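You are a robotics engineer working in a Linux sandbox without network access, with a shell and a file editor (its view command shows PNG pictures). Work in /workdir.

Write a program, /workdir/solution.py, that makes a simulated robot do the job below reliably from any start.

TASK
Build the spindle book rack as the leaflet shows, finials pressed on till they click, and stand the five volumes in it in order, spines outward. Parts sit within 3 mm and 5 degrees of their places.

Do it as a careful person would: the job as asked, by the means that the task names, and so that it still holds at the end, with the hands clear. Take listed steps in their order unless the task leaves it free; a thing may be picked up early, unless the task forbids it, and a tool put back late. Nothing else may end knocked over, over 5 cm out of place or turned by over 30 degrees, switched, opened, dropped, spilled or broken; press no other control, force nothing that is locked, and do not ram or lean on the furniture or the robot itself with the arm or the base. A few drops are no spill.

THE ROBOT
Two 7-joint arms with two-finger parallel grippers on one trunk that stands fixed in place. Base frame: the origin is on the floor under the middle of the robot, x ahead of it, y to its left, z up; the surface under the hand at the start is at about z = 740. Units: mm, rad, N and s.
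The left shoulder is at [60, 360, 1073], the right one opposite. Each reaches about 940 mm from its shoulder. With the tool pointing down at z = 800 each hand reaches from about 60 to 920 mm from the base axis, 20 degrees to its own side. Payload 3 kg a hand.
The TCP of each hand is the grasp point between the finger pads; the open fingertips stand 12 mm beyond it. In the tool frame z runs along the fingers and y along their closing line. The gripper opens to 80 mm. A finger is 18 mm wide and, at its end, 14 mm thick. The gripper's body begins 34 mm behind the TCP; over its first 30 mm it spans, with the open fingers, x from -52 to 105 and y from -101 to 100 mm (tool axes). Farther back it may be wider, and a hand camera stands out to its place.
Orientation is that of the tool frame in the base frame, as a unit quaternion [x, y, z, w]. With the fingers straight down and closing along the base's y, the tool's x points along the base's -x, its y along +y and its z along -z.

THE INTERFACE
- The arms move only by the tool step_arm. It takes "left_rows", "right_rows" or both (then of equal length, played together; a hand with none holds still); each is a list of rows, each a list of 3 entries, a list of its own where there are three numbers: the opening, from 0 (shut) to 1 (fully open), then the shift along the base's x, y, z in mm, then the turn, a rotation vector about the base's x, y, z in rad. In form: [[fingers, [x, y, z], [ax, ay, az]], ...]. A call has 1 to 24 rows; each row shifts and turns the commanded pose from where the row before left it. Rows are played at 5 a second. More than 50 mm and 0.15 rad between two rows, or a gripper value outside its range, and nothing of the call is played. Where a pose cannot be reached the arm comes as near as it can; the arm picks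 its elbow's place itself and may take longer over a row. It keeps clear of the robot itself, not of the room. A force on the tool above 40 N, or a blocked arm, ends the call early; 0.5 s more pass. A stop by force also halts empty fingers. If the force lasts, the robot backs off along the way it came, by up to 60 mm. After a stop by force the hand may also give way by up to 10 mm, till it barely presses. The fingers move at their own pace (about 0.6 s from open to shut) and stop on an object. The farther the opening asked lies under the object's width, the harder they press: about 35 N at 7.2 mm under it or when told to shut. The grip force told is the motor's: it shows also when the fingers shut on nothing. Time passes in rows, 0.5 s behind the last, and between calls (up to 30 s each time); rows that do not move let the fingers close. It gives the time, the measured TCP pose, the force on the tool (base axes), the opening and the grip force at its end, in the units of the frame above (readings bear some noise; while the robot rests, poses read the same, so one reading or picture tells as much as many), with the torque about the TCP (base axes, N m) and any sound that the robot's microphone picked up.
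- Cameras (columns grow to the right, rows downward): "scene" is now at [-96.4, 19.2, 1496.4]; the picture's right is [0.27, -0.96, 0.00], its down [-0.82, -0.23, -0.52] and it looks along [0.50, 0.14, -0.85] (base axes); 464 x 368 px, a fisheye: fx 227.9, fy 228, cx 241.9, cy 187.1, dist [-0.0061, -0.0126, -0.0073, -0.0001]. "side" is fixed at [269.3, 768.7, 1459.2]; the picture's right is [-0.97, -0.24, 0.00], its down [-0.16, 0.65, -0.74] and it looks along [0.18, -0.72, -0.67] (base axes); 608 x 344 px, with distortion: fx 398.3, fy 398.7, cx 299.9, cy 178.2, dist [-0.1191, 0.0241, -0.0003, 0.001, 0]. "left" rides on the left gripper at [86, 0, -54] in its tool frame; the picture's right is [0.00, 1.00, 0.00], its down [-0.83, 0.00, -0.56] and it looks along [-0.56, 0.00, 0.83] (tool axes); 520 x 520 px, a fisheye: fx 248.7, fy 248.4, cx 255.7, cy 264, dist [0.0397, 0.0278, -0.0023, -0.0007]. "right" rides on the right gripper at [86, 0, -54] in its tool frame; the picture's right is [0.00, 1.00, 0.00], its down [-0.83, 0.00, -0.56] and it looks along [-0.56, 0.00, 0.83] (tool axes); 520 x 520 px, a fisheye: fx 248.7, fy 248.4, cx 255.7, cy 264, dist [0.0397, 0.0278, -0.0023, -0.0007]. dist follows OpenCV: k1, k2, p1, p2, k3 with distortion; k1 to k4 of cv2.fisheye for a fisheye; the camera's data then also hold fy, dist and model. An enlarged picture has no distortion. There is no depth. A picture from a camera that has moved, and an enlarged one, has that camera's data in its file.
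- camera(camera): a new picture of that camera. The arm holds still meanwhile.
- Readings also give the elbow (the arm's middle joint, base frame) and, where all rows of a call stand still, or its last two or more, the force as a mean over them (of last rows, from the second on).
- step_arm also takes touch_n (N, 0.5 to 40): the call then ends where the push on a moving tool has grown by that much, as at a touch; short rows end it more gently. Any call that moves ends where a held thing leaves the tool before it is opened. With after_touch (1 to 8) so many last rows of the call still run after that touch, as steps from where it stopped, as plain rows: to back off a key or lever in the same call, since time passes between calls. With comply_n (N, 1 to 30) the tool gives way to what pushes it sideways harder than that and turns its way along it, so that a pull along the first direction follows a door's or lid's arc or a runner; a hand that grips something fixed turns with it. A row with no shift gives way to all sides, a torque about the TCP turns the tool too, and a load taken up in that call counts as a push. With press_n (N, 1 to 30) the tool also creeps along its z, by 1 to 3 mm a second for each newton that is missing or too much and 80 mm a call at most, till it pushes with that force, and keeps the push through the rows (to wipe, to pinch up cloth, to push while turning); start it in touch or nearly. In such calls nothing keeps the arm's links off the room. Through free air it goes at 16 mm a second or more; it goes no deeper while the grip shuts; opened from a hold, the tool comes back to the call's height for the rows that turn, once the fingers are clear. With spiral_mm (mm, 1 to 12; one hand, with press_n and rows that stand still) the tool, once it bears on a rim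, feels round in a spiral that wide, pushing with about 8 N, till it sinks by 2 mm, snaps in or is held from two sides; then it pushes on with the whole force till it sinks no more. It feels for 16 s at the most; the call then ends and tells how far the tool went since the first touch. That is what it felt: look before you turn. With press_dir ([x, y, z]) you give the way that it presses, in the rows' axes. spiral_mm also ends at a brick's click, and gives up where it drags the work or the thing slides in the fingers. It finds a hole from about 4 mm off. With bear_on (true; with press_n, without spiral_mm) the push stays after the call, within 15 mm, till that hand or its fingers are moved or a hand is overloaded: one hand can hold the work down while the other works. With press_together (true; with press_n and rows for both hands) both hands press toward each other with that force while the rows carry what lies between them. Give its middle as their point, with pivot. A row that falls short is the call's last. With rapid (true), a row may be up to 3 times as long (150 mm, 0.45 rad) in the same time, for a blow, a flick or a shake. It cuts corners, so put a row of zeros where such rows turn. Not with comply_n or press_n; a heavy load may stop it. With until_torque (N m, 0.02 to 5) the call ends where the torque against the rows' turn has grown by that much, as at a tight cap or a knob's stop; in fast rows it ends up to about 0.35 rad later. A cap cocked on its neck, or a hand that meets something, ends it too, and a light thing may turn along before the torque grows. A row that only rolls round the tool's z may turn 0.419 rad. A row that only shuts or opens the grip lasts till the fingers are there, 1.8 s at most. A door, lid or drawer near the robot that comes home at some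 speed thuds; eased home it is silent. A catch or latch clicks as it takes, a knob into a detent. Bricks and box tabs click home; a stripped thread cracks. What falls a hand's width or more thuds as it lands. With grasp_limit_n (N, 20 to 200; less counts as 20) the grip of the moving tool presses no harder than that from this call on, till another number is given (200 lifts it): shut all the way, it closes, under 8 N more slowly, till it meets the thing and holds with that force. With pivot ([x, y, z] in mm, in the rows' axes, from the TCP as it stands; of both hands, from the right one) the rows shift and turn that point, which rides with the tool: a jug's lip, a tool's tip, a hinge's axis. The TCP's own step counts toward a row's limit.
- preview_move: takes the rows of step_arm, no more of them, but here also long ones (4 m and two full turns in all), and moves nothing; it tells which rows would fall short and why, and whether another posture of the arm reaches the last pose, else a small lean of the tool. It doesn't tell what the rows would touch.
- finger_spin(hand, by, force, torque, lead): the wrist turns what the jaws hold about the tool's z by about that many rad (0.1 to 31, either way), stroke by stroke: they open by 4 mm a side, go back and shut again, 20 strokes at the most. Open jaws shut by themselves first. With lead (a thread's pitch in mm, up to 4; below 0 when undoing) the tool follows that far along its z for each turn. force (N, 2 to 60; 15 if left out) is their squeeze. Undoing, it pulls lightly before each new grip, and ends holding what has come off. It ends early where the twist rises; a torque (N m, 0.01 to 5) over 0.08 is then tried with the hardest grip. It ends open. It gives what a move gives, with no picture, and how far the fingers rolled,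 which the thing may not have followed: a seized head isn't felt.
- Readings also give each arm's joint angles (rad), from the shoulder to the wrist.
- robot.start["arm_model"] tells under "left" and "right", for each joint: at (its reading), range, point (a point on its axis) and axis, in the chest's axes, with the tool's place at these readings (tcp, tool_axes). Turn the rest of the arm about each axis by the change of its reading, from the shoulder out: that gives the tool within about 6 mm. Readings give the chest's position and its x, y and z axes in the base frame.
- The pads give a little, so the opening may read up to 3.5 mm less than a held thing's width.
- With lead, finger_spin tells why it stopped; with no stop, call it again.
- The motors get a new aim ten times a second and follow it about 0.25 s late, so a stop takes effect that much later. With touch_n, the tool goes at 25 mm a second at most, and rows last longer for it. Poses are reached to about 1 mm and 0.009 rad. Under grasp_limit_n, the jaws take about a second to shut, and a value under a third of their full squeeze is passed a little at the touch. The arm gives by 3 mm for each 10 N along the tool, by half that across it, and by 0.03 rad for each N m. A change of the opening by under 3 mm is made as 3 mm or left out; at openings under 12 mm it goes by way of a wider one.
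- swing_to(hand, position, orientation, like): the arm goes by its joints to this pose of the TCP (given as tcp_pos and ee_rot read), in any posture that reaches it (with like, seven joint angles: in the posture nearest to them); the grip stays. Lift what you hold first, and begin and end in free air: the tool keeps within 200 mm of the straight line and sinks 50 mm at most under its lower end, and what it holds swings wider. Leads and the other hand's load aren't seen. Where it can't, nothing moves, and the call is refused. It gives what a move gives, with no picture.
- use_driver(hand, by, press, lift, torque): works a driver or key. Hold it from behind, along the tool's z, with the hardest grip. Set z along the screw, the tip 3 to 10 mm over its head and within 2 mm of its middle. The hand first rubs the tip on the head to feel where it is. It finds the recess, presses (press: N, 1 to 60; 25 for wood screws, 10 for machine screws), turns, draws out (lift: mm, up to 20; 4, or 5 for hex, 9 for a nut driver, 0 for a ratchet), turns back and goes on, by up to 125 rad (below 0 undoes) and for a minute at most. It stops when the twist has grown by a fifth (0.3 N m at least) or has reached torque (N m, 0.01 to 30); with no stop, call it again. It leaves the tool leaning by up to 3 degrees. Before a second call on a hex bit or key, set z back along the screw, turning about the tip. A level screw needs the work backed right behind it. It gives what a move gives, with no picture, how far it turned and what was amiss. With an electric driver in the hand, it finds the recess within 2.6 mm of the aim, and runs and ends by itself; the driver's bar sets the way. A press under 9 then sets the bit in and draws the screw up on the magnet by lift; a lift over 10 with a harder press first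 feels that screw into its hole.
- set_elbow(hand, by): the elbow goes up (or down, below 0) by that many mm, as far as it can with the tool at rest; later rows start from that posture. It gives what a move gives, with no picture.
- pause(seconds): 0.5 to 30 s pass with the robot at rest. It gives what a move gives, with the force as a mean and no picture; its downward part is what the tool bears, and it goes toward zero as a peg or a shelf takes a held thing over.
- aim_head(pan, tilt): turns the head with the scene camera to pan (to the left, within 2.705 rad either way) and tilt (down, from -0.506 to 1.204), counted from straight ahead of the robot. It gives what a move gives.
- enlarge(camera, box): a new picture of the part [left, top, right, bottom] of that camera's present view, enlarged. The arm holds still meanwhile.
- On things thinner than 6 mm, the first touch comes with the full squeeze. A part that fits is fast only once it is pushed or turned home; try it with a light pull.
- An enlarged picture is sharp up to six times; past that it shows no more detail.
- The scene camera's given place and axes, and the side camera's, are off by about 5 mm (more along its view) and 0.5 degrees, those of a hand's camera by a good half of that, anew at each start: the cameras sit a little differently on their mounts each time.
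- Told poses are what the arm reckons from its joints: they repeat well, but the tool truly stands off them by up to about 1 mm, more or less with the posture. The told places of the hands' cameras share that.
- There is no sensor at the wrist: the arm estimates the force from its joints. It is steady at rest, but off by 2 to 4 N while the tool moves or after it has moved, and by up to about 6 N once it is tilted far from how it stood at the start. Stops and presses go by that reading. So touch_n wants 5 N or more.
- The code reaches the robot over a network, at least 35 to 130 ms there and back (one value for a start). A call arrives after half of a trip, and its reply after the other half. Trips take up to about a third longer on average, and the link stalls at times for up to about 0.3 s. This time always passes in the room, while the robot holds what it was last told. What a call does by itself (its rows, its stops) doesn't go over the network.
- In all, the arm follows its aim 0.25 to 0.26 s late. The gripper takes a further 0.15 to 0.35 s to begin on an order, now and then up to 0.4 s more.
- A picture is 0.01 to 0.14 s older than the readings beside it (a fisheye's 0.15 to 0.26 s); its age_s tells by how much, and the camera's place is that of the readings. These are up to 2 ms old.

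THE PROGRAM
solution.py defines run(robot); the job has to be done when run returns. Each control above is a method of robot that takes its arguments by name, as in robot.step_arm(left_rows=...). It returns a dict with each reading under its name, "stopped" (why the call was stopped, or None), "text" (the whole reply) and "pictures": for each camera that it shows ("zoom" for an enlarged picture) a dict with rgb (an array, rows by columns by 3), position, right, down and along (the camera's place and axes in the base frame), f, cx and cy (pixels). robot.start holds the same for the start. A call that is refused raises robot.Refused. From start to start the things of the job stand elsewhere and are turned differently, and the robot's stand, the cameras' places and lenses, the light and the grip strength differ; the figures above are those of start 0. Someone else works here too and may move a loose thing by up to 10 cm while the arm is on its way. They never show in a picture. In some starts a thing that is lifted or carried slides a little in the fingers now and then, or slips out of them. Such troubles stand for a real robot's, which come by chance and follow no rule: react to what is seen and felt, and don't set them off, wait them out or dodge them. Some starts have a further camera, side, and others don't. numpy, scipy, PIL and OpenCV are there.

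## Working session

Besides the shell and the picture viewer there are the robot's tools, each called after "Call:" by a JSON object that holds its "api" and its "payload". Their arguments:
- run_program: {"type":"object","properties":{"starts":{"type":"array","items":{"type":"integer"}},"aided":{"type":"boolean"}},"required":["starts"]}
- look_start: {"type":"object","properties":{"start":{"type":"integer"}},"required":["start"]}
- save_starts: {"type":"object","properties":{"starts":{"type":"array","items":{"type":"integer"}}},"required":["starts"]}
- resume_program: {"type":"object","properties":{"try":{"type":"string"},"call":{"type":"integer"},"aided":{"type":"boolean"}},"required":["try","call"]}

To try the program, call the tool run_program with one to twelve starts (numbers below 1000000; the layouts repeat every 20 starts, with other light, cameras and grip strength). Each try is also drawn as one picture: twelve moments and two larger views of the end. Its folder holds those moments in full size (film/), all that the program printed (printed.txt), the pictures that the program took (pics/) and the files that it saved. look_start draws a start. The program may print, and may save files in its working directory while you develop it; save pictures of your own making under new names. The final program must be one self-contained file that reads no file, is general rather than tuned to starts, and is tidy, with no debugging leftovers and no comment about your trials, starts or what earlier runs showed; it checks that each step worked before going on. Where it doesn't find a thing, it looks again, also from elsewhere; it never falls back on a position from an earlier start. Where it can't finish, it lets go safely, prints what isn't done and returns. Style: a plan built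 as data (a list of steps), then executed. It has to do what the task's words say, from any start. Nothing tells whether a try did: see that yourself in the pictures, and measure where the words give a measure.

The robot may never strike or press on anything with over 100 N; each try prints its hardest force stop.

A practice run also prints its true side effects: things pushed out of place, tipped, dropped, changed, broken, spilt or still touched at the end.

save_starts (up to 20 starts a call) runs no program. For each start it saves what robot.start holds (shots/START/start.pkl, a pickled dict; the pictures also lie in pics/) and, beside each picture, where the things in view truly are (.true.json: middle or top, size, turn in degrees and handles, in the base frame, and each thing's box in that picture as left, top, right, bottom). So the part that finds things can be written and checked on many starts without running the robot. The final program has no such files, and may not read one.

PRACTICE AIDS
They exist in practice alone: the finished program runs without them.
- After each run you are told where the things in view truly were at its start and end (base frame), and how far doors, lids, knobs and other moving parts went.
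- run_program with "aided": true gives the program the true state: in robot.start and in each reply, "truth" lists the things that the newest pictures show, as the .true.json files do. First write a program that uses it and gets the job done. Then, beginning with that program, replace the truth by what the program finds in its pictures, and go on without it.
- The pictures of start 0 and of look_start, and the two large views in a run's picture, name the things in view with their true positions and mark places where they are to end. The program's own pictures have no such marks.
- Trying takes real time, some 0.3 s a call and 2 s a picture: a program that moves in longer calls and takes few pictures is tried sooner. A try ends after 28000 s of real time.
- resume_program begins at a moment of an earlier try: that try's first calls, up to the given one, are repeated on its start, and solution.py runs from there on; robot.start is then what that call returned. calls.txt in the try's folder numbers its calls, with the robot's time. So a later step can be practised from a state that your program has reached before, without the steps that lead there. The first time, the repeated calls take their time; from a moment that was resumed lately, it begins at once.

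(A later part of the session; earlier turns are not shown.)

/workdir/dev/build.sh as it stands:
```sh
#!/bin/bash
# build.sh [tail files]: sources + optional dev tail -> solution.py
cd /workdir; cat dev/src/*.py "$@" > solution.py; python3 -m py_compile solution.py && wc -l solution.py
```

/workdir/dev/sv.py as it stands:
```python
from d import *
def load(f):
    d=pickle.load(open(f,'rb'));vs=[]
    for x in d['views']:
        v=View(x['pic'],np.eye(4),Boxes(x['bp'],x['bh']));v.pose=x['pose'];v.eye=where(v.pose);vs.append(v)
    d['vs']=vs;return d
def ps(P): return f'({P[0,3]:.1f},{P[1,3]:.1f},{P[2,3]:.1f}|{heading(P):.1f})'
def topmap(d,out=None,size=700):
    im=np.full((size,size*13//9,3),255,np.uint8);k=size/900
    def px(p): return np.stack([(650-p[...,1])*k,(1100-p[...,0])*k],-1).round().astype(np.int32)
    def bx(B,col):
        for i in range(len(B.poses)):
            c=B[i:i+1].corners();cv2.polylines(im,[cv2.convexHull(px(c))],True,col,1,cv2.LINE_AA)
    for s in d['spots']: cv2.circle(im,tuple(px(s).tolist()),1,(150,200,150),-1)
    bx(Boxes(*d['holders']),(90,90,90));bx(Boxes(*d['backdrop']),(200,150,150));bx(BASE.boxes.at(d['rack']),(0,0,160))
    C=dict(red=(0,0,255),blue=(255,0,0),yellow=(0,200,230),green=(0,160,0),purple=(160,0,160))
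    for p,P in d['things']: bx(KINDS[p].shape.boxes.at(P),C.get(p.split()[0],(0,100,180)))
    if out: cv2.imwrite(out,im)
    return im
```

View /workdir/runs/085_start444/film.png

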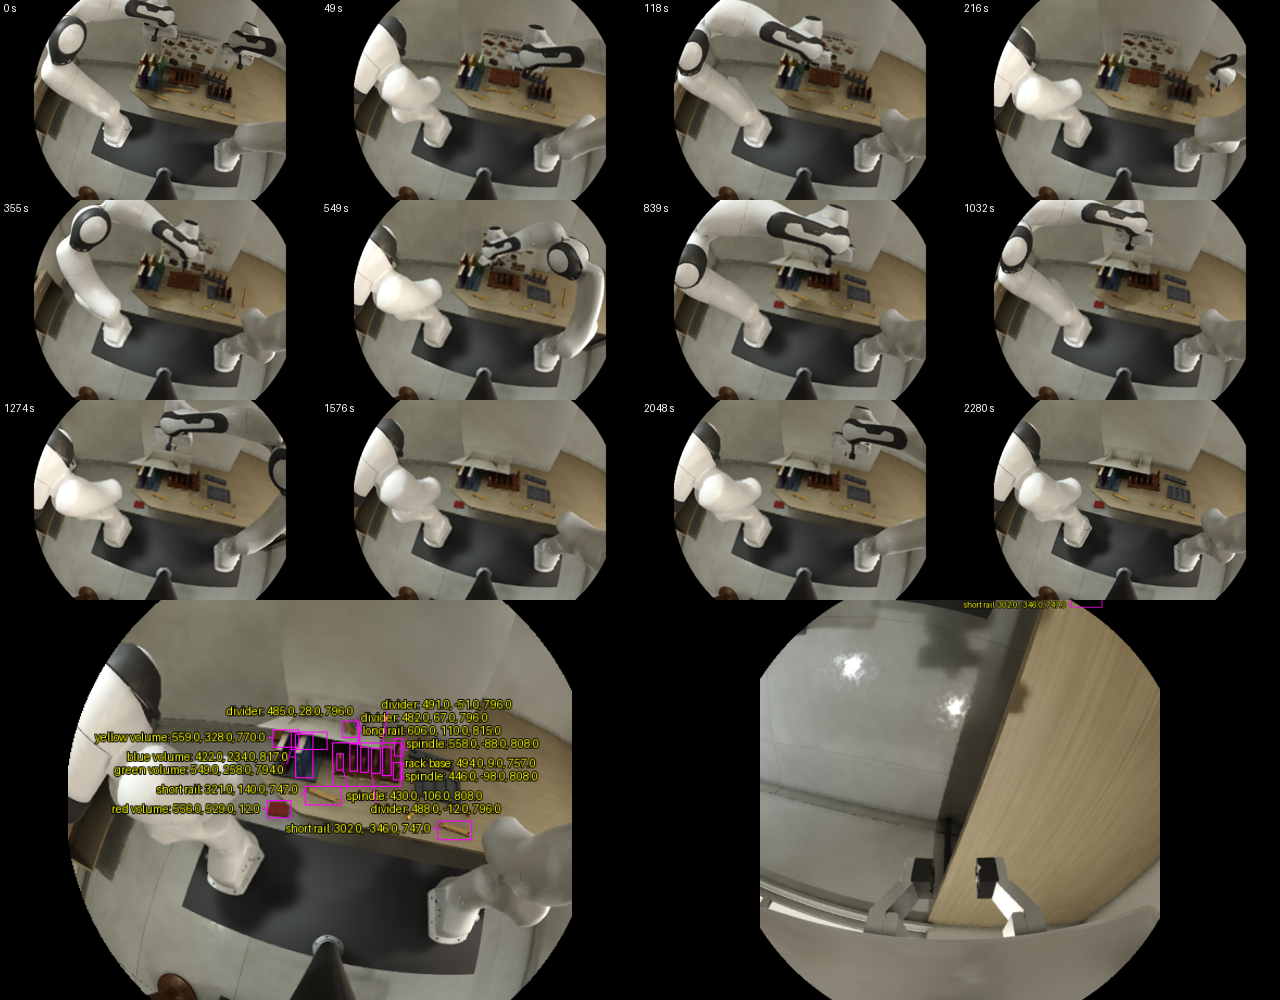

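```bash
cd /workdir; grep -n -A8 "relocate long rail" runs/085_start444/log.txt | cut -c1-230; awk '/#416 install/,/#496 install/' runs/085_start444/log.txt | grep -v "re_rack\|load @" | cut -c1-200 | head -40; cat dev/r.py | head -40; dev/py dev/r.py 085_start444 502 512
```

```text
21: #146 relocate long rail(407.9,45.4,740.0|94.8) Way[right c3.4 [408.0, 45.0, 754.0] yaw95 lean[0.0, 0.0] rel0.0] Way[right c1.2 [500.0, -520.0, 754.0] yaw-15 lean[0.0, 0.0] rel0.0]
22-  #146 grasp long rail(407.9,45.4,740.0|94.8) Way[right c3.4 [408.0, 45.0, 754.0] yaw95 lean[0.0, 0.0] rel0.0]
23-   resting @152 s0.81 d[-0.0, -0.5, 0.3] r[0.0, 0.0, 0.2]
24-   -> None gap17.3 
25-  #156 set_down Way[right c1.2 [500.0, -520.0, 754.0] yaw-15 lean[0.0, 0.0] rel0.0]
26-   load @163 s0.80 d[-0.0, -0.0, -0.5] r[0.0, 0.0, -0.0] T[0.8, 0.2, 0.1] y-0 t1
27-   resting @168 s0.77 d[0.4, 0.7, 1.2] r[0.0, 0.0, -0.4]
28- #168 draw_rack (500.3,8.1,740.0|-86.0)
29-  #173 watch_rack right
#416 install front right spindle
 #416 grasp spindle(581.4,-319.2,748.0|84.4) Way[right c2.6 [581.0, -319.0, 835.0] yaw9 lean[0.0, 0.0] rel0.0]
  resting @422 s0.65 d[0.2, 0.6, 0.0] r[0.0, 0.0, -0.0]
  -> None gap7.4 
   #426 step_arm {} STOP stopped in row 5 (right hand): the held thing left the tool; the commanded pose is now the measured one SOUND None 
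 !! the spindle slipped out of the jaws
#426 recover 0
 #431 watch_rack right
  -> True  
 #433 search spindle(582.0,-318.5,772.8|9.1) 110
  #450 find_fallen (.,.)
   -> M(582.2,-317.9,748.0|0.0) s0.62t1 M(579.4,-317.9,760.5|-0.0) s0.37t3 M(609.9,-315.9,753.6|175.4) s0.32t24  (10s)
  search @467 s0.63 d[-0.3, 0.4, 0.2] r[0.1, 0.4, -0.0]
#467 install front right spindle
 #467 grasp spindle(581.8,-317.6,748.2|0.0) Way[right c2.6 [582.0, -318.0, 835.0] yaw0 lean[-0.0, -0.0] rel0.0]
  resting @473 s0.62 d[-0.5, -0.2, -0.0] r[-0.0, 0.0, -0.0]
  -> None gap7.4 
 #477 bring right front right spindle
  #480 watch_rack right
   -> True  
  -> Way[right c1.3 [446.0, -98.0, 848.0] yaw34 lean[-0.0, -0.0] rel1]  
 #482 aim right front right spindle Way[right c1.3 [446.0, -98.0, 848.0] yaw34 lean[-0.0, -0.0] rel1]
 #490 insert right Way[right c1.3 [446.0, -98.0, 848.0] yaw34 lean[-0.0, -0.0] rel1]
  -> True F[0.1, 0.9, 0.8] gap7.4 
 #494 inspect right front right spindle
  inspect @496 s0.47 d[-0.1, -0.1, -0.1] r[0.0, 0.0, -0.0] T[-0.0, 0.2, -0.3] y29 t0
  -> (-0.1,-0.1,-0.1|-0.0)  
#496 install back rail
from sv import *
import os
def rd(tag):
    g=sorted(glob.glob(f'/workdir/runs/{tag}*'));return g[-1]
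def rec(tag):
    d=pickle.load(open(rd(tag)+'/rec.pkl','rb'));d['V']={}
    class L(dict):
        def __missing__(s,c):
            x=min(d['views'],key=lambda x:abs(x['call']-c))
            x['pic']['rgb']=cv2.imdecode(np.frombuffer(x['png'],np.uint8),1)
            v=View(x['pic'],x['tool'],np.eye(4),Boxes(x['bp'],x['bh']));v.pose=x['pose'];v.eye=where(v.pose);v.tool=x['tool'];v.gap=x['gap'];v.call=c;v.hand=x['hand'];s[c]=v;return v
    d['V']=L();return d
def overlay(d,c,gain=1.4,dots=True):
    im=np.clip(d['V'][c].lens['rgb'][:,:,::-1]*float(gain),0,255).astype(np.uint8).copy();k=0
    for call,who,s,pts,known in d['fits']:
        if call==c:
            col=[(0,255,0),(255,0,255),(0,255,255)][k%3];k+=1
            if dots:
                for p,kn in zip(pts,known): cv2.circle(im,tuple((p*8).round().astype(int).tolist()),8,col if kn else(255,255,0),-1,cv2.LINE_AA,3)
            cv2.putText(im,f'{who} {s:.2f}',(4,16+16*k),0,.5,col)
    cv2.putText(im,f'#{c}',(4,16),0,.55,(255,255,255),2);return im
def mkworld(d,name):
    s=[s for n,s in d['states'] if n==name][-1] if isinstance(name,str) else d['states'][name][1]
    class R:start=d['start']
    W=World();hands=[Hand(R,'right'),Hand(R,'left')]
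    W.rack=s['rack'];W.leaflet=s['leaflet'];W.spots=s['spots'];W.backdrop=Boxes(*s['backdrop']);W.__dict__.update(s['extra'])
    W.holders=Shape(Boxes(*s['holders'][0]),s['hedges'],cores=Boxes(*s['holders'][1]))
    W.things=[Thing(p,P,None if k is None else SEATS[k]) for p,P,k in s['things']]
    for h,x in zip(hands,s['hands']): h.mount=x.get('mount',h.mount)
    return W,hands
def wmap(W,size=500): return topmap(dict(spots=W.spots,holders=(W.holders.boxes.poses,W.holders.boxes.halves),backdrop=(W.backdrop.poses,W.backdrop.halves),rack=W.rack,things=[(t.part,t.pose) for t in W.things]),size=size)
if __name__=='__main__':
    ims=[]
    for a in sys.argv[1:]:
        if '_' in a: d=rec(a)
        elif a.startswith('map'): ims.append(cv2.resize(wmap(mkworld(d,int(a[3:] or -1))[0],720),(520,360),interpolation=cv2.INTER_AREA))
        elif a.endswith('n'): ims.append(overlay(d,int(a[:-1]),dots=False))
        else: ims.append(overlay(d,int(a)))
    mont(ims,'/workdir/tmp/o.png',min(len(ims),3))
```

View /workdir/tmp/o.png

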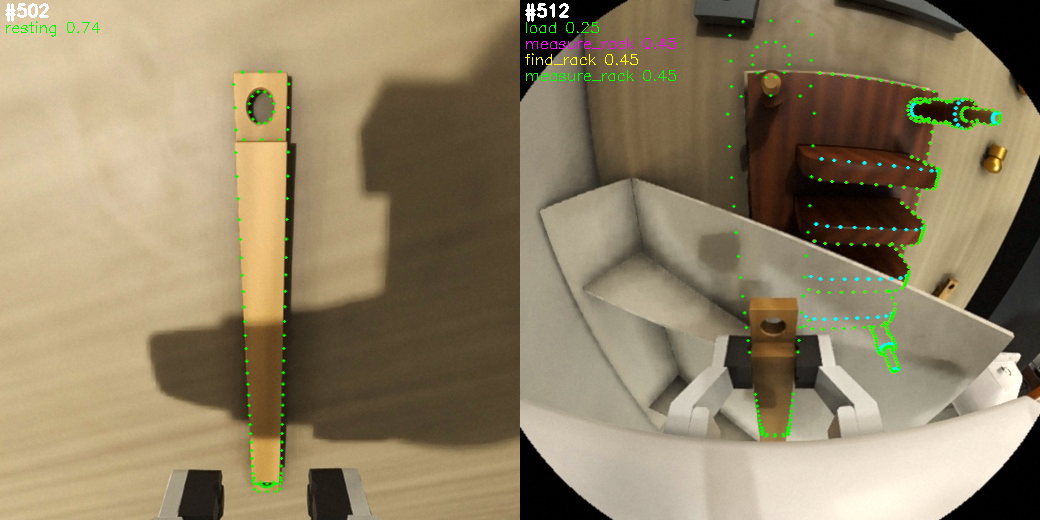

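```bash
cd /workdir; sed -n '496,512p' runs/085_start444/calls.txt; cat > solution.py <<'EOF'

def run(robot):
    print(robot.start['right_tcp_pos'],robot.start['right_finger_gap'])
EOF
```

```text
496 746.0 s enlarge
497 747.5 s step_arm
498 747.6 s preview_move
499 751.7 s step_arm
500 755.3 s step_arm
501 756.3 s pause
502 756.4 s enlarge
503 757.7 s step_arm
504 759.5 s step_arm
505 760.8 s step_arm
506 762.4 s step_arm
507 762.5 s preview_move
508 767.9 s step_arm
509 773.2 s step_arm
510 774.0 s step_arm
511 775.0 s pause
512 775.1 s camera
```

Call:
{"api": "resume_program", "payload": {"try": "085_start444", "call": 505, "aided": true}}

```text
start 444: the program ran to its end; ended at 761 s after 0 calls; force stops 0; side effects: rack back is still touched; picture: runs/086_start444/film.png
truly, at the start (base frame, mm): rack base middle [531.0, 10.0, 757.0], turned -86.0 degrees; spindle middle [597.0, -169.0, 796.0], turned -6.0 degrees; spindle middle [592.0, -219.0, 796.0], turned -6.0 degrees; spindle middle [587.0, -268.0, 796.0], turned -6.0 degrees; spindle middle [582.0, -318.0, 796.0], turned -6.0 degrees; long rail middle [408.0, 46.0, 747.0], turned -85.0 degrees; short rail middle [321.0, 140.0, 747.0], turned 169.0 degrees; short rail middle [302.0, -346.0, 747.0], turned -7.0 degrees; divider middle [459.0, -204.0, 784.0], turned -90.0 degrees; divider middle [459.0, -252.0, 784.0], turned -90.0 degrees; divider middle [459.0, -300.0, 784.0], turned -90.0 degrees; divider middle [459.0, -348.0, 784.0], turned -90.0 degrees; red volume middle [557.0, 336.0, 817.0], turned -89.0 degrees; blue volume middle [424.0, 234.0, 817.0], turned -89.0 degrees; yellow volume middle [559.0, 270.0, 817.0], turned -89.0 degrees; green volume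 middle [561.0, 204.0, 817.0], turned -89.0 degrees
truly, at the end (base frame, mm): rack base middle [494.0, 9.0, 757.0], turned -85.0 degrees; spindle middle [542.0, 115.0, 808.0], turned 36.0 degrees; spindle middle [558.0, -89.0, 808.0], turned 20.0 degrees; spindle middle [430.0, 106.0, 808.0], turned 35.0 degrees; spindle middle [446.0, -98.0, 808.0], turned 34.0 degrees; long rail middle [584.0, -543.0, 747.0], turned 164.0 degrees; short rail middle [321.0, 140.0, 747.0], turned 169.0 degrees; short rail middle [302.0, -346.0, 747.0], turned -7.0 degrees; divider middle [482.0, 67.0, 796.0], turned -85.0 degrees; divider middle [485.0, 28.0, 796.0], turned -85.0 degrees; divider middle [488.0, -12.0, 796.0], turned -85.0 degrees; divider middle [491.0, -51.0, 796.0], turned -85.0 degrees; red volume middle [557.0, 336.0, 817.0], turned -89.0 degrees; blue volume middle [424.0, 234.0, 817.0], turned -89.0 degrees; yellow volume middle [559.0, 270.0, 817.0], turned -89.0 degrees; green volume middle [561.0, 204.0, 817.0], turned -89.0 degrees
[500.8, -519.1, 755.0] 17.5
```

```bash
cd /workdir; dev/build.sh >/dev/null; for r in 061 062 067 070 072 078 081 084 085; do for d in runs/${r}_*; do grep -h "^ !! " $d/log.txt | grep "missed\|met something\|not where" | sed "s/^/$(basename $d)/" | uniq; done; done | awk '{k=$0; sub(/^[^ ]* /,"",k); a[k]=a[k]" "substr($1,10)} END{for(k in a)print k":"a[k]}'; awk '/#531 install back rail/,/bring/' runs/081_start415/log.txt | cut -c1-230 | head -30
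```

```text
!! the spindle is not where it was: 436
!! the jaws missed the finial: 423
!! the fingers met something on their way to the short rail: 441
!! the rack is not where it was: 343 367 368 419 424
!! the fingers met something on their way to the divider: 362 373
!! the fingers met something on their way to the finial: 370 423
!! the short rail is not where it was: 363 369 372 375 377 393 434 441
!! the divider is not where it was: 343 420
!! the jaws missed the long rail: 371
!! the finial is not where it was: 329 332 344 376 378 380 388 400 423 435 439 445
!! the long rail is not where it was: 328 368 375 385 415
!! the fingers met something on their way to the long rail: 328 415
#531 install back rail
 #531 grasp long rail(710.8,170.0,740.7|-59.9) Way[left c5.3 [711.0, 170.0, 755.0] yaw-60 lean[0.0, 0.0] rel0.0]
  resting @541 s0.76 d[-0.1, -0.0, -0.1] r[0.0, 0.0, -0.1]
   #543 step_arm {'touch_n': 8} STOP stopped in row 4 (left hand): the force on the tool changed by as much as was asked; the commanded pose now lies on the row's line, as far along as the tool got SOUND None 
  !! the fingers met something on their way to the long rail
 !! the fingers met something on their way to the long rail
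#543 recover 0
 #552 watch_rack right
  re_rack @554 s0.60 d[-0.3, -0.4, -0.6] r[0.0, 0.0, -0.1] T[1.4, 0.9, 1.3] y-1 t0
  -> True  
#554 install back rail
 #554 grasp long rail(710.7,170.1,739.9|-60.0) Way[left c7.7 [711.0, 170.0, 755.0] yaw-60 lean[0.0, 15.0] rel0.0]
   #556 lift_elbow right (457.8,168.2,1019.1|179.9) q [0.3, 0.5, 0.7] -> [0.5, 0.4, 0.5] plan [0.9, 0.4, 0.0] 0.7
   #559 swing_back right (457.8,168.3,1019.8|179.9) q [0.5, 0.4, 0.5] -> [0.9, 0.4, 0.0] plan [0.9, 0.4, 0.0] 0.4
   #563 lift_elbow right (159.7,-720.0,1020.3|104.8) q [-0.3, -0.8, -0.9] -> [-1.0, -0.5, -0.3] plan [-1.3, -0.5, -0.0] 1.0
  resting @569 s0.01 d[0.1, -1.0, 0.0] r[0.0, 0.0, 0.2]
  !! the long rail is not where it was
 !! the long rail is not where it was
#569 recover 1
 #577 watch_rack right
  re_rack @579 s0.58 d[0.2, -0.3, -0.7] r[0.0, 0.0, 0.0] T[1.7, 1.1, 1.4] y-1 t0
  -> True  
 #579 search long rail(710.7,170.1,739.9|-60.0) 150
   #581 lift_elbow right (457.1,168.7,1019.9|-179.7) q [0.2, 0.6, 0.9] -> [0.5, 0.4, 0.6] plan [0.9, 0.4, 0.0] 0.2
   #584 swing_back right (457.1,168.8,1019.8|-179.7) q [0.5, 0.4, 0.6] -> [0.9, 0.4, 0.0] plan [0.9, 0.4, -0.0] 0.4
   #588 lift_elbow right (160.2,-719.6,1020.3|105.0) q [-0.3, -0.8, -0.9] -> [-1.0, -0.5, -0.3] plan [-1.3, -0.5, -0.0] 0.5
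  #605 find_fallen (.,.)
   -> M(762.1,148.5,740.5|119.7) s0.81t4 M(752.7,144.5,753.0|119.7) s0.66t91 M(744.4,158.8,753.2|119.3) s0.59t90  (37s)
   #615 lift_elbow right (702.3,148.9,1010.3|179.8) q [0.4, 0.9, 0.6] -> [0.6, 0.8, 0.2] plan [0.7, 0.8, -0.0] 0.1
  search @627 s0.82 d[-1.0, 0.3, -1.1] r[2.1, -0.1, 0.1]
```

```bash
cd /workdir; cat dev/src/30_view.py dev/src/32_fit.py dev/src/34_scan.py dev/src/50_world.py
```

```text
# ---------------------------------------------------------------- pictures

def camera_pose(picture):
    axes = np.array([picture["right"], picture["down"], picture["along"]]).T
    return frame(picture["position"], Rotation.from_matrix(axes).as_matrix())


def pixels(lens, local):
    """Where points, given in the camera's own frame, show in a picture with this lens."""
    x, y, z = np.moveaxis(local, -1, 0)
    if lens.get("model") == "fisheye":
        radius = np.maximum(np.hypot(x, y), 1e-9)
        theta = np.arctan2(radius, z)
        scale = theta * np.polyval([*lens["dist"][::-1], 1], theta ** 2) / radius
    else:
        scale = 1 / np.maximum(z, 1e-3)
    return np.stack([lens["cx"] + lens["f"] * x * scale, lens["cy"] + lens.get("fy", lens["f"]) * y * scale], -1)


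class View:
    """A hand's picture as brightness, redness and yellowness (all logarithmic), with its camera."""

    def __init__(self, picture, tool, mount, blinds):
        self.lens, self.tool, self.blinds = picture, tool, blinds
        self.enlarged = picture.get("model") != "fisheye"
        self.set_mount(mount)
        r, g, b = np.moveaxis(np.log(cv2.GaussianBlur(picture["rgb"].astype(np.float32), (0, 0), 0.7) + 6), -1, 0)
        self.colours = np.dstack([(r + g + b) / 3, r - g, g - b])

    def set_mount(self, mount):
        self.pose = self.tool @ mount
        self.eye = where(self.pose)

    def project(self, points):
        return pixels(self.lens, apply(inverse(self.pose), points))

    def covers(self, points, border=3):
        local = apply(inverse(self.pose), points)
        height, width = self.colours.shape[:2]
        u, v = np.moveaxis(pixels(self.lens, local), -1, 0)
        inside = (u > border) & (u < width - 1 - border) & (v > border) & (v < height - 1 - border)
        return inside & (local[..., 2] > 0.45 * length(local))

    def shows(self, points, screens=Boxes()):
        return self.covers(points) & ~(self.blinds + screens).hide(points, self.eye)

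    def colour(self, points):
        """The colours at a list or a grid of points."""
        return self.sample(self.project(points))

    def sample(self, spots):
        grid = spots.reshape(len(spots), -1, 2).astype(np.float32)
        found = cv2.remap(self.colours, grid, None, cv2.INTER_LINEAR, borderMode=cv2.BORDER_REPLICATE)
        return found.reshape(*spots.shape[:-1], 3)


def edge_steps(view, spots, normals, contrasts, reach, keep=6):
    """The strongest steps in colour across each edge: how far out they lie (pixels) and their weights."""
    half = int(np.clip(reach.max(), 6, 70))
    offsets = np.arange(-half - 2, half + 3)
    line = spots[:, None] + offsets[:, None] * normals[:, None]
    along = normals[:, None, ::-1] * (1, -1)
    colours = np.mean([view.sample(line + aside * along) for aside in (-2, 0, 2)], 0)
    steps = colours[:, :-2] - colours[:, 2:]
    size = length(steps * (1, 2, 2))
    known = contrasts.any(1)[:, None]
    score = np.where(known, np.maximum(np.einsum("nki,ni->nk", steps, contrasts), 0) + 0.25 * size, 0.6 * size)
    before, peak, after = score[:, :-2], score[:, 1:-1], score[:, 2:]
    places = offsets[2:-2] + np.clip(0.5 * (before - after) / np.minimum(before - 2 * peak + after, -1e-6), -0.5, 0.5)
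    weights = peak ** 2 / (peak ** 2 + 0.09 ** 2) * (0.6 + 0.4 * np.minimum(peak / 0.4, 1))
    weights *= (peak >= before) & (peak > after) & (np.abs(places) < reach[:, None])
    order = np.argsort(-weights, 1)[:, :keep]
    return np.take_along_axis(places, order, 1), np.take_along_axis(weights, order, 1)


def gather(staging, guess, spread):
    """For every edge that shows: how the unknowns move it, the steps found near it, and how big a mm is there."""
    sightings = staging(guess * spread)
    nudged = [staging((guess + 0.01 * e) * spread) for e in np.eye(len(spread))]
    found = []
    for k, (view, shape, pose, screens) in enumerate(sightings):
        edges = shape.outline(where(inverse(pose)))
        local = moved(edges, pose)
        points = apply(view.pose, local[:, 0])
        shown = view.covers(points) & ~screens.hide(points, view.eye)
        shown &= length(np.cross(local[:, 1], unit(local[:, 0]))) > 0.25
        if shown.sum() >= 4:
            edges, local = edges[shown], local[shown]
            spots = pixels(view.lens, local[:, 0])
            normals = unit(pixels(view.lens, local[:, 0] + 0.1 * local[:, 1]) - spots)[:, ::-1] * (1, -1)
            outward = pixels(view.lens, local[:, 0] + 0.1 * local[:, 2]) - spots
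            normals *= np.where((normals * outward).sum(1) < 0, -1, 1)[:, None]
            slopes = np.stack([((pixels(view.lens, apply(other[k][2], edges[:, 0])) - spots) * normals).sum(1) * 100
                               for other in nudged], 1)
            found.append((view, spots, normals, edges[:, 5], slopes, view.lens["f"] / length(local[:, 0])))
    return found


def adjust(staging, spread):
    """The unknowns that best lay the staged shapes' edges on the pictures, and the share of the edges that are then
    met. staging(unknowns) lists (view, shape, its pose in the camera's frame, what may hide it);
    spread tells how far each unknown is likely to lie from 0."""
    guess, support = np.zeros(len(spread)), 0.0
    for width, tries in ((1.0, 700), (0.25, 60)):
        found = gather(staging, guess, spread)
        if not found:
            break
        steps = [edge_steps(view, spots, normals, contrasts, 2.6 * width * length(slopes) + 4)
                 for view, spots, normals, contrasts, slopes, _ in found]
        places, weights = (np.concatenate(part).astype(np.float32) for part in zip(*steps))
        contrasts, slopes, scales = (np.concatenate([f[k] for f in found]) for k in (3, 4, 5))
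        fine = np.maximum(0.7, 0.3 * scales)
        trust = min(0.5, 40 * len(found) / len(places))

        def meet(changes, blur):
            misses = places - (changes @ slopes.T).astype(np.float32)[..., None]
            return misses, weights * np.exp(-0.5 * (misses / blur[:, None].astype(np.float32)) ** 2)

        def merit(changes, blur):
            met = meet(changes, blur)[1].max(-1)
            return trust * np.log(met + 0.15).sum(1) - 0.5 * ((guess + changes) ** 2).sum(1)

        changes = np.random.default_rng(0).normal(0, width, (tries, len(spread))) * (np.arange(tries) > 0)[:, None]
        rough = np.hypot(fine, 0.2 * width * length(slopes))
        changes = changes[np.argsort(-merit(changes, rough))[:8]]
        for share in (1, 1, 0.7, 0.7, 0.45, 0.45, 0.25, 0.25, 0.1, 0.1, 0, 0, 0):
            blur = fine + share * (rough - fine)
            misses, met = meet(changes, blur)
            met = trust * met / (met.sum(-1, keepdims=True) + 0.15) / blur[:, None] ** 2
            system = np.einsum("sn,ni,nj->sij", met.sum(-1), slopes, slopes, optimize=True) + np.eye(len(spread))
            changes += np.linalg.solve(system, ((met * misses).sum(-1) @ slopes - guess - changes)[..., None])[..., 0]
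        change = changes[np.argmax(merit(changes, fine))]
        guess = guess + change
        known = contrasts.any(1)
        support = float(meet(change[None], 2 * fine)[1].max(-1)[0, known].sum() / max(known.sum(), 12))
    return guess * spread, support


SEEN, GLIMPSED = 0.55, 0.4  # the support from which on a shape counts as found, and as being where it should be


@dataclass
class Match:
    """A pose for a shape, and the share of its edges that the pictures bear out."""
    pose: np.ndarray
    support: float


def best(matches):
    return max(matches, key=lambda match: match.support, default=Match(np.eye(4), 0.0))


def ranked(matches):
    return sorted(matches, key=lambda match: -match.support)


def fit(shape, pose, views, spread, screens=Boxes()):
    """Moves a shape onto what the views show. spread holds its doubt: mm along, and degrees about, its own axes."""
    spread = np.r_[spread[:3], np.radians(spread[3:])]
    free = np.eye(6)[spread > 0]
    cameras = [(view, inverse(view.pose) @ pose, view.blinds + screens) for view in views]

    def staging(unknowns):
        change = nudge(unknowns @ free)
        return [(view, shape, seen @ change, hiding) for view, seen, hiding in cameras]

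    unknowns, support = adjust(staging, spread[spread > 0])
    return Match(pose @ nudge(unknowns @ free), support)


def refit(shape, pose, views, spread, starts, screens=Boxes()):
    """Fits a shape that is most likely still at this pose, but may have moved: about as far as one of the starts."""
    steady = fit(shape, pose, views, np.minimum(spread, (0.8, 0.8, 0.8, 0.4, 0.4, 0.4)), screens)
    shifted = max((fit(shape, pose @ start, views, spread, screens) for start in starts),
                  key=lambda match: match.support - (distance(match.pose, pose) + angle(match.pose, pose) / 2) / 200)
    return shifted if shifted.support > steady.support + 0.04 else steady


def layers(shape):
    """A shape's outline as it shows from above, sorted into level layers of one contrast each."""
    edges = [e for e in shape.outline(np.array([1.0, 1.0, 1e4])) if e[5].any() and abs(e[1, 2]) < 0.8]
    for axis, profile, contrast in shape.turned:
        if axis[2, 2] > 0.9 and profile[-1][0] - profile[0][0] > 20:
            heights, radii = np.transpose(profile)
            for z in np.arange(heights[0] + 4, heights[-1], 12):
                edges += list(moved(patch(circle(np.interp(z, heights, radii), sides=8), z, contrast, 99), axis))
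    groups = {}
    for e in edges:
        groups.setdefault((round(e[0, 2] / 6), *e[5]), []).append(e)
    return [np.array(group) for group in groups.values() if len(group) >= 0.04 * len(edges)]


def slope_field(views, points, contrast):
    """How a colour rises over a level grid of points, as complex numbers up to size 1, averaged over the views."""
    total, weights = 0, 0.1
    for view in views:
        level = (view.colour(points) @ contrast).astype(np.float32)
        slope = (cv2.Sobel(level, cv2.CV_32F, 0, 1) + 1j * cv2.Sobel(level, cv2.CV_32F, 1, 0)) / 4
        some = points[::3, ::3]
        weight = view.shows(some) * (350 / length(some - view.eye)) ** 2
        weight = cv2.resize(weight, level.shape[::-1])
        total, weights = total + weight * slope / np.hypot(np.abs(slope), 0.2), weights + weight
    return total / weights


def scan(shape, views, low, high, period=360.0, count=6, foot=TABLE, cell=3.0):
    """The likeliest upright poses of a shape between the corners low and high, best first."""
    groups = layers(shape)
    radius = max(length(group[:, 0, :2]).max() for group in groups)
    origin = np.subtract(low[:2], radius)
    size = [cv2.getOptimalDFTSize(int((high[k] - low[k] + 2 * radius) / cell) + 1) for k in (0, 1)]
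    grid = origin + cell * np.moveaxis(np.indices(size), 0, -1)
    spectra = [fft.fft2(slope_field(views, np.dstack([grid, np.full(size, foot + group[:, 0, 2].mean())]),
                                    group[0, 5]).astype(np.complex64)) for group in groups]
    yaws = np.arange(0, period, min(20, np.degrees(1.8 * cell / radius)))
    top, top_yaw = np.full(size, -1.0), np.zeros(size)
    for yaw in yaws:
        product = 0
        for group, spectrum in zip(groups, spectra):
            edges = moved(group, turn(Z, yaw))
            template = np.zeros(size, np.complex64)
            np.add.at(template, tuple(np.round(edges[:, 0, :2] / cell).astype(int).T), -unit(edges[:, 2, :2]) @ (1, 1j))
            product = product + spectrum * fft.fft2(template).conj()
        score = fft.ifft2(product).real / sum(map(len, groups))
        top_yaw[score > top] = yaw
        top = np.maximum(top, score)
    top[((grid < low[:2]) | (grid > high[:2])).any(-1)] = -1
    found = []
    for _ in range(count):
        peak = np.unravel_index(np.argmax(top), size)
        found.append(Match(flat(*grid[peak], foot, top_yaw[peak]), float(top[peak])))
        top[length(grid - grid[peak]) < 15] = -1
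    return found


# ---------------------------------------------------------------- what is known of the table

@dataclass(eq=False)
class Thing:
    """A part, where it was last seen, and its seat once it is in the rack."""
    part: str
    pose: np.ndarray
    seat: Seat = None
    examined: bool = False  # whether it is known which way round it lies

    @property
    def kind(self):
        return KINDS[self.part]

    @property
    def boxes(self):
        return self.kind.shape.boxes.at(self.pose)

    @property
    def rolled(self):
        """Whether it is a rail that lies on its side or on its back."""
        return any(self.kind.rolls) and self.pose[2, 2] < 0.5

    def stages(self):
        """Its kind's stages; a rolled rail has but one, on the face that it lies on."""
        if not self.rolled:
            return self.kind.stages
        rest = turn(X, 90 * round(np.arctan2(*self.pose[2, 1:3]) / (np.pi / 2))) @ shift(z=-7)
        _, width, height = np.ptp(self.kind.shape.boxes.at(rest).corners(), axis=0)
        rest = shift(z=height / 2) @ rest
        return [(rest, low_grips(rest, width, [(x, 0) for x in (0, -25, 25, -45, 45)], (0, 180), (0, -20, 20)))]


class World:
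    def __init__(self):
        self.rack = None
        self.leaflet = None
        self.things = []
        self.lost = []  # things as they were last known, before they fell or were not found there
        self.holders = Shape(Boxes())
        self.places = {}  # where parts stand in each holder
        self.backdrop = Boxes()
        self.spots = np.zeros((0, 2))
        self.brink = 0.0  # the x of the table's front edge

    def seated(self, seat):
        return next((thing for thing in self.things if thing.seat is seat), None)

    def loose(self, part=None):
        return [thing for thing in self.things if not thing.seat and part in (None, thing.part)]

    def lying(self):
        """The loose parts that lie on the table itself."""
        return [thing for thing in self.loose() if thing.kind.shape.boxes.lowest(thing.pose) < TABLE + 3]

    def lodged(self, thing):
        """Whether a thing sticks in a slot or a hole of a holder or of the base."""
        return thing.kind.shape.boxes.gaps(thing.pose, self.holders.boxes + BASE.boxes.at(self.rack))[0] < -3.5

    def place_in_line(self, thing):
        """A holder is emptied from the end nearest the rack, so that nothing is carried over parts that stand in it."""
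        return distance(thing.pose, self.rack) / 30 if self.lodged(thing) else 0.0

    def over_rack(self, thing):
        return (np.abs(apply(inverse(self.rack), thing.boxes.middle())[:2]) < (124, 78)).all()

    def lose(self, thing):
        self.things.remove(thing)
        self.lost.append(thing)

    def add(self, part, pose):
        """Takes note of a part that was found. If it looks alike both ways round, it is turned as it last was."""
        for lost in self.lost:
            if lost.part == part and not lost.kind.shape.turned:
                pose = min(pose, pose @ turn(Z, 180), key=lambda pose: angle(pose, lost.pose))
        seat = next((seat for seat in SEATS if seat.part == part and not self.seated(seat)), None)
        place = self.rack @ seat.pose
        sits = distance(pose, place) < 3 and min(angle(pose @ turned, place) for turned in KINDS[part].turns()) < 9
        self.things.append(Thing(part, place, seat) if sits else Thing(part, pose))

    def missing(self, part):
        return sum(seat.part == part for seat in SEATS) - sum(thing.part == part for thing in self.things)

    def move_rack(self, pose):
        self.rack = pose
        for thing in self.things:
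            if thing.seat:
                thing.pose = pose @ thing.seat.pose

    def rack_shape(self, seats=SEATS):
        return Shape.joined([BASE] + [thing.kind.shape.at(thing.seat.pose)
                                      for thing in self.things if thing.seat in seats])

    def solids(self, which, but, rack):
        """The boxes or the cores of all that stands on the table, but for some things or the base."""
        solids = [getattr(thing.kind.shape, which).at(thing.pose) for thing in self.things
                  if thing not in but and (rack or not thing.seat)]
        if rack and self.rack is not None and BASE not in but:
            solids.append(getattr(BASE, which).at(self.rack))
        return sum(solids, getattr(self.holders, which))

    def obstacles(self, *but, rack=True):
        return self.solids("boxes", but, rack) + self.backdrop

    def screens(self, *but, rack=True):
        return self.solids("cores", but, rack)

    def bears(self, boxes, poses):
        """For each pose, whether these boxes would lie well on the table top."""
        corners = (poses[:, :2, :3] @ boxes.corners()[::2].T + poses[:, :2, 3:]).swapaxes(1, 2)
        return KDTree(self.spots).query(corners)[0].max(-1) < 36

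    def holds_up(self, boxes, match, slack):
        """Whether these boxes can lie as they were found: not in the table, touching something, and sunk into nothing
        but a slot or a hole. The more plainly they show, the less the last two count."""
        pose, height = match.pose, boxes.lowest(match.pose) - TABLE
        if height < -slack or self.screens().distances(apply(pose, boxes.middle())).min() == 0 and pose[2, 2] < 0.7:
            return False
        slack += 45 * max(0.0, match.support - SEEN)
        gaps = boxes.gaps([pose, shift(z=8) @ pose, pose @ shift(z=14)], self.obstacles())
        return min(height, gaps[0]) < slack and (gaps.max() if pose[2, 2] > 0.3 else gaps[0]) > -slack

    def knows(self, kind, pose):
        """Whether a thing of this kind is already known to lie about like that."""
        middle = kind.shape.boxes.middle()
        return any(thing.kind is kind and length(apply(thing.pose, middle) - apply(pose, middle)) < 17
                   and thing.pose[:3, 2] @ pose[:3, 2] > 0.9 for thing in self.things)

    def without(self, things):
        world = copy.copy(self)
        world.things = [thing for thing in self.things if thing not in things]
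        return world

    def before(self, seat, rack, spare=None):
        """The world as it will be when this seat's turn comes, with the rack at that pose and one thing spared."""
        world = copy.copy(self)
        world.things = [thing if thing is spare else copy.copy(thing) for thing in self.things]
        for earlier in SEATS[:SEATS.index(seat)]:
            free = [thing for thing in world.loose(earlier.part) if thing is not spare]
            if free and not world.seated(earlier):
                free[0].seat = earlier
        world.move_rack(rack)
        return world
```

```bash
cd /workdir; cat dev/src/52_survey.py | sed -n 1,214p; sed -n 80,140p dev/t_main.py | cut -c1-260
```

```text
# ---------------------------------------------------------------- finding things

HALF_TURNS = (np.eye(4), shift(0, -16) @ turn(Z, 180), turn(Z, 180))  # the base looks much alike after these
WHOLE_TABLE = np.array([(200, -700), (950, 620)])


def around(pose, reach):
    return where(pose)[:2] + np.array([[-reach], [reach]])


def find_rack(world, views, region, doubt=1.0):
    """The rack, as far as it is built, in that region; doubt is how far the cameras' places may be off."""
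    shape = world.rack_shape()
    spread = (3 * doubt, 3 * doubt, doubt, 0, 0, 1.5)
    poses = [match.pose @ turned for match in scan(shape, views, *region, count=3) for turned in HALF_TURNS]
    poses += [] if world.rack is None else [world.rack]
    found = best(fit(shape, pose, views, spread, world.screens(rack=False)) for pose in poses)
    return Match(flat(*where(found.pose)[:2], TABLE, heading(found.pose)), found.support)


def calibrate_camera(hand, rack, base_views, finger_views):
    """Finds where the hand's camera truly sits, from how it shows the finger pads, and the base as the wrist rolls."""
    mount = hand.mount

    def pads(error):
        return [(view, PADS[side], inverse(error @ mount) @ shift(y=side * gap / 2), Boxes())
                for view, gap in finger_views for side in (-1, 1)]

    def staging(unknowns):
        change, base = nudge(unknowns[:6]) @ error, rack @ flat(*unknowns[6:])
        return pads(change) + [(view, BASE, inverse(view.tool @ change @ mount) @ base, view.blinds)
                               for view in base_views]

    error = shift(*adjust(lambda unknowns: pads(shift(*unknowns)), np.full(3, 3.5))[0])
    base_views[0].set_mount(error @ mount)
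    rack = best(fit(BASE, rack @ turned, base_views[:1], (5, 5, 1.5, 0, 0, 1.5)) for turned in HALF_TURNS).pose
    for doubt in (1.0, 0.4):
        unknowns, support = adjust(staging, doubt * np.r_[[0.7] * 3, [0.006] * 3, 1.5, 1.5, 0.7, 0.4])
        error, rack = nudge(unknowns[:6]) @ error, rack @ flat(*unknowns[6:])
    hand.mount = error @ mount
    return Match(flat(*where(rack)[:2], TABLE, heading(rack)), support)


def find_backdrop(world, views):
    """The leaflet behind the rack and the wall behind the leaflet."""
    x, y, _ = where(world.rack)
    leaflet = best(fit(LEAFLET, shift(x + dx, y + dy, TABLE), views[:2], (12, 12, 0, 0, 0, 1), world.screens())
                   for dx in range(70, 260, 30) for dy in range(-120, 121, 30))
    leaflet = fit(LEAFLET, leaflet.pose, views, (4, 4, 0.5, 0, 0, 1), world.screens())
    if leaflet.support < SEEN:
        raise Trouble("the leaflet is not to be seen")
    wall = fit(WALL, leaflet.pose, views, (1.5, 0, 0, 0, 0, 0), world.screens())
    world.leaflet, world.backdrop = leaflet.pose, LEAFLET.boxes.at(leaflet.pose) + WALL.boxes.at(wall.pose)


def find_holder(world, views, name):
    """Adds a holder to the world, and gives the poses of the parts in it."""
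    holder, part, places = HOLDERS[name]
    shape = sum((part.at(place) for place in places), holder)
    found = best(fit(shape, match.pose, views, (3, 3, 0, 0, 0, 2), world.screens())
                 for match in scan(shape, views, *WHOLE_TABLE, 360 if name == "volume" else 180, 3))
    if found.support < 0.4:
        raise Trouble(f"the {name}s are not to be seen")
    world.holders += holder.at(found.pose)
    world.places[name] = [found.pose @ place for place in places]
    return world.places[name]


def tint(views, points, screens):
    """The redness and yellowness at each of the points, by the views that show it; not a number if none does."""
    shown = np.array([view.shows(points, screens) for view in views])[..., None]
    total = (shown * [view.colour(points)[:, 1:] for view in views]).sum(0)
    return total / np.where(shown.any(0), shown.sum(0), np.nan)


def name_volumes(world, views, poses, table):
    """Tells the volumes at these poses apart by the colours of their covers."""
    screens = sum((BOOK.cores.at(pose) for pose in poses), world.screens())
    cover = np.array([(x, y, z) for x in (-12, 12) for y in range(-40, 41, 20) for z in range(90, 136, 15)]
                     + [(x, -50, z) for x in (-8, 8) for z in range(90, 136, 15)])
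    tints = np.array([np.nanmedian(tint(views, apply(pose, cover), screens), 0) for pose in poses])
    likeness = unit(tints - table + (0.07, 0.15)) @ np.array(list(COVERS.values()))[:, 1:].T
    order = max(itertools.permutations(COVERS), key=lambda order: sum(
        likeness[k, list(COVERS).index(colour)] for k, colour in enumerate(order)))
    return [Thing(colour + " volume", pose) for colour, pose in zip(order, poses)]


def seam(pose, views, screens):
    """How plainly the fine line shows that parts the lap of a short rail at this pose from its body."""
    points = apply(pose, [[(x, y, 14) for y in range(-6, 7)] for x in np.arange(43.5, 50.6, 0.25)])
    profiles = [view.colour(points)[..., 0].mean(1) for view in views if view.shows(points[::7, ::4], screens).all()]
    return sum(max(0.0, (np.minimum(p[:-16], p[16:]) - p[8:-8]).max()) for p in profiles) / max(len(profiles), 1)


def match_resting(shape, pose, views, screens):
    """The best fit of a shape that rests about there. A lying finial may point any way."""
    middle = shift(*shape.boxes.at(pose).middle())
    yaws = range(0, 360, 30) if shape is FINIAL and pose[2, 2] < 0.7 else [0]
    rests = [turn(Z, yaw) @ inverse(middle) @ pose for yaw in yaws]
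    spread = (3, 3, 0, 0, 0, 10) if shape is FINIAL else (3, 3, 0.5 * views[0].enlarged, 0, 0, 2)
    return best(Match(match.pose @ rest, match.support)
                for rest in rests for match in [fit(shape.at(rest), middle, views, spread, screens)])


def match_short_rail(pose, views, screens):
    """The best fit of a short rail that lies about there, one way round or the other."""
    found = [match_resting(SHORT_RAIL, pose @ turn(Z, yaw), views, screens) for yaw in (0, 180)]
    return max(found, key=lambda match: match.support + 3 * seam(match.pose, views, screens))


def match_finial(pose, views, screens):
    """The best fit of a finial that lies within a finger's width of there."""
    region = around(shift(*FINIAL.boxes.at(pose).middle()), 14)
    found = scan(FINIAL.at(ON_ITS_SIDE), views, *region, count=2, foot=pose[2, 3] - ON_ITS_SIDE[2, 3], cell=1.5)
    starts = [pose] + [match.pose @ ON_ITS_SIDE for match in found]
    return best(match_resting(FINIAL, start, views, screens) for start in starts)


def match_fallen(shape, pose, views, screens, doubt=1.0):
    """The best fit of a shape that lies about like that, be it level or not."""
    middle = shift(*shape.boxes.middle())
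    spread = np.multiply(doubt, (4, 4, 4, 6, 6, 0 if shape.turned else 6))
    found = fit(shape.at(inverse(middle)), pose @ middle, views, spread, screens)
    return Match(found.pose @ inverse(middle), found.support)


def laid(shape, pose):
    """How a shape that leans like that will lie once nothing but the table bears it."""
    middle = shift(*apply(pose, shape.boxes.middle()))
    poses = np.array([middle @ frame(rotation=spin(np.arccos(min(up[2], 1)) * unit(np.cross(up, Z))))
                      @ inverse(middle) @ pose for up in np.r_[pose[:3, :3].T, -pose[:3, :3].T] if up[2] > 0.5])
    heights = shape.boxes.lowest(poses) - TABLE
    return shift(z=-heights.max()) @ poses[heights.argmax()]


def levelled(shape, pose):
    """The pose of a flat-sided shape, set squarely on the table if it is nearly so."""
    level, middle = laid(shape, pose), shape.boxes.middle()
    near = angle(level, pose) < 6.8 and length(apply(level, middle) - apply(pose, middle)) < 3
    return level if near and not shape.turned else pose


def find_leaning(world, views, thing):
    """Takes note if a thing that stands in a holder was knocked askew there."""
    shape, screens = thing.kind.shape, world.screens(thing)
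    steady = fit(shape, thing.pose, views, (1, 1, 1, 0.5, 0.5, 0.5), screens)
    askew = best(fit(shape, thing.pose @ turn(Y, lean), views, (2, 2, 1, 2, 5, 2), screens) for lean in (0, -12, 12))
    if askew.support > max(SEEN, steady.support + 0.08):
        thing.pose = askew.pose


def find_fallen(world, views, kind, region):
    """The likeliest ways in which a part of this kind lies in the region, on whatever there is and however it leans."""
    shape, starts = kind.shape, []
    attitudes = [*itertools.product(kind.leans, kind.rolls)] + [(0, 90), (0, 180)] * (shape is DIVIDER)
    for (lean, roll), level in itertools.product(attitudes, (0, 8, 16, 25, 34, 48, 62, 78, 94)):
        rest = turn(Y, lean) @ turn(X, roll) @ shift(*-shape.boxes.middle())
        rest = shift(z=-shape.boxes.lowest(rest)) @ rest
        period = 360 if lean or roll else kind.period
        starts += [Match(match.pose @ rest, match.support)
                   for match in scan(shape.at(rest), views, *region, period, 4, TABLE + level)]
    starts = [start for start in ranked(starts)
              if world.holds_up(shape.boxes, start, 8) and not world.knows(kind, start.pose)]
    found = []
    for match in ranked(match_fallen(shape, start.pose, views, world.screens()) for start in starts[:40]):
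        new = not world.knows(kind, match.pose) and all(distance(match.pose, other.pose) > 12 for other in found)
        if new and world.holds_up(shape.boxes, match, 5):
            found.append(match)
    return found


def find_loose(world, views, part):
    """Looks for the missing parts of this kind on the free table."""
    kind, found = KINDS[part], []
    period = 360 if kind.shape is FINIAL else 180
    for match in scan(kind.shape.at(kind.rest), views, *WHOLE_TABLE, period, world.missing(part) + 5):
        if match.support > 0.25 and kind.shape.boxes.gaps(match.pose @ kind.rest, world.obstacles())[0] > -6:
            close = match_resting(kind.shape, match.pose @ kind.rest, views, world.screens())
            found.append(Match(close.pose, (2 * close.support + match.support) / 3))
    for match in ranked(found):
        free = kind.shape.boxes.gaps(match.pose, world.obstacles())[0] > -4
        if free and match.support > SEEN and world.missing(part):
            world.add(part, match.pose)


def find_missing(world, views):
    """Looks for the parts that are not accounted for, in the holders and on the table."""
    for part, kind in KINDS.items():
        for place in world.places.get(part.split()[-1], ()):
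            if world.missing(part) and all(distance(thing.pose, place) > 10 for thing in world.things):
                found = match_resting(kind.shape, place, views, world.screens())
                if found.support > SEEN:
                    world.add(part, found.pose)
        if world.missing(part):
            find_loose(world, views, part)


def table_tint(world, views):
    """The table's own redness and yellowness, as it shows before the rack."""
    points = where(world.rack) + [(x, y, 0) for x in range(-220, -90, 12) for y in range(-300, 100, 12)]
    return np.nanmedian(tint(views, points, world.screens()), 0)


def find_spots(world, views, table):
    """A grid of places where the table top goes on for a good way all round."""
    grid = np.moveaxis(np.mgrid[200:950:15, -700:400:15], 0, -1).astype(float)
    points = np.c_[grid.reshape(-1, 2), np.full(grid[..., 0].size, TABLE)]
    wooden = tint(views, points, world.screens())[:, 1] > table[1] - 0.07
    top = (wooden | (world.obstacles().distances(points).min(1) < 20)).reshape(grid.shape[:2]).astype(np.uint8)
    top = cv2.erode(cv2.morphologyEx(top, cv2.MORPH_CLOSE, np.ones((3, 3))), np.ones((7, 7)), borderValue=0)
    world.spots = grid[::2, ::2][top[::2, ::2] > 0]
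    world.brink = np.percentile(grid[top > 0][:, 0], 1) - 52


        if sys._getframe(1).f_code.co_name not in('<genexpr>','<listcomp>','measure_load','refit','match_fallen','match_resting','find_leaning'): note(m,sys._getframe(1).f_code.co_name)
        return m
    def best2(ms):
        m=_best(ms)
        if hasattr(m,'rec'):note(m,sys._getframe(1).f_code.co_name)
        return m
    def note(m,who):
        shape,pose,views,screens=m.rec
        if len(views)<3 or who in('measure_pin','measure_rack','search'): log(' '*DEPTH[0]+f'{who[-7:]} @{views[-1].call} s{m.support:.2f}',d6(pose,m.pose))
        v=views[-1];e=moved(shape.outline(apply(inverse(m.pose),v.eye)),m.pose);e=e[v.covers(e[:,0])&~(v.blinds+screens).hide(e[:,0],v.eye)]
        FITS.append((v.call,who,m.support,v.project(e[:,0]).astype(np.float32),e[:,5].any(1)))
    _mr=match_resting
    def match_resting2(shape,pose,views,screens):
        m=_mr(shape,pose,views,screens);m.rec=(shape,pose,views,screens);note(m,'resting');return m
    globals()['match_resting']=match_resting2
    _mf=match_fallen
    def match_fallen2(shape,pose,views,screens,*a):
        m=_mf(shape,pose,views,screens,*a);m.rec=(shape,pose,views,screens);return m
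    globals()['match_fallen']=match_fallen2
    _rf=refit
    def refit2(shape,pose,views,spread,starts,screens=Boxes()):
        m=_rf(shape,pose,views,spread,starts,screens)
        if sys._getframe(1).f_code.co_name not in('measure_part','measure_finial'):m.rec=(shape,pose,views,screens);note(m,'inspect')
        return m
    globals()['refit']=refit2
    globals()['fit']=fit2;globals()['best']=best2
    def tdiff(name,shape,P):
        c=(shape.boxes.at(P).corners().max(0)+shape.boxes.at(P).corners().min(0))/2
        ts=[t for t in TRUTH[0] or [] if t['name']==name]
        if not ts:return ''
        t=min(ts,key=lambda t:length(t['centre']-c))
        return f"T{(t['centre']-c).round(1).tolist()} y{wrap(t['yaw']-heading(P),90):.0f} t{t['tilt']}"
    def after(owner,name,g):
        f=getattr(owner,name)
        def h(*a,**k):
            r=f(*a,**k);x=g(*a)
            if x:LOG.seek(LOG.tell()-1);log('',x)
            return r
        setattr(owner,name,h)
    _cc=calibrate_camera
    def cc(hand,rack,bv,fv):
        m0=hand.mount;r=_cc(hand,rack,bv,fv);o=[]
        for v in bv:
            v.set_mount(hand.mount);f=_fit(BASE,r.pose,[v],(2,2,.6,0,0,.8));o.append(f"{(where(f.pose)-where(r.pose)).round(1).tolist()}s{f.support:.2f}")
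        log('CAL',hand.name,f's{r.support:.2f}',d6(np.eye(4),hand.mount@inverse(m0)),*o,tdiff('rack base',BASE,r.pose));return r
    globals()['calibrate_camera']=cc
    _ml=Hand.measure_load
    def ml(h,v):
        old=h.held;_ml(h,v);shape=h.load.kind.shape
        m=_fit(shape,h.load_pose(),[v],(.01,)*6);m.rec=(shape,h.pose@old,[v],Boxes());note(m,'load')
    Hand.measure_load=ml
    after(Hand,'measure_load',lambda h,*a:tdiff(h.load.part,h.load.kind.shape,h.load_pose()))
    after(Job,'measure_rack',lambda j,*a:tdiff('rack base',BASE,j.world.rack))
    after(Job,'inspect',lambda j,h,seat:tdiff(seat.part,KINDS[seat.part].shape,j.world.rack@seat.pose))
    for n in TRACED:
        if hasattr(Job,n):trace(Job,n,(lambda r,job,hand,*a:f'F{hand.reply[hand.name+"_contact_force"]} gap{hand.gap}') if n in('slot','insert','shelve','push_on') else (lambda r,job,th,way,*a:f'gap{way.hand.gap}') if n=='grasp' else None)
        elif n in globals():trace(None,n)
TRACED='slot press shelve set_down push_on survey draw_rack make_room install relocate grasp bring aim insert inspect watch_rack roomy_pose detour press_home recover search find_fallen look_round check slide push roll right dig_out tip stir'.split()
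def begin(robot):
    instrument();spy=Spy(robot);R=globals().get('RESUME')
    if R:
```

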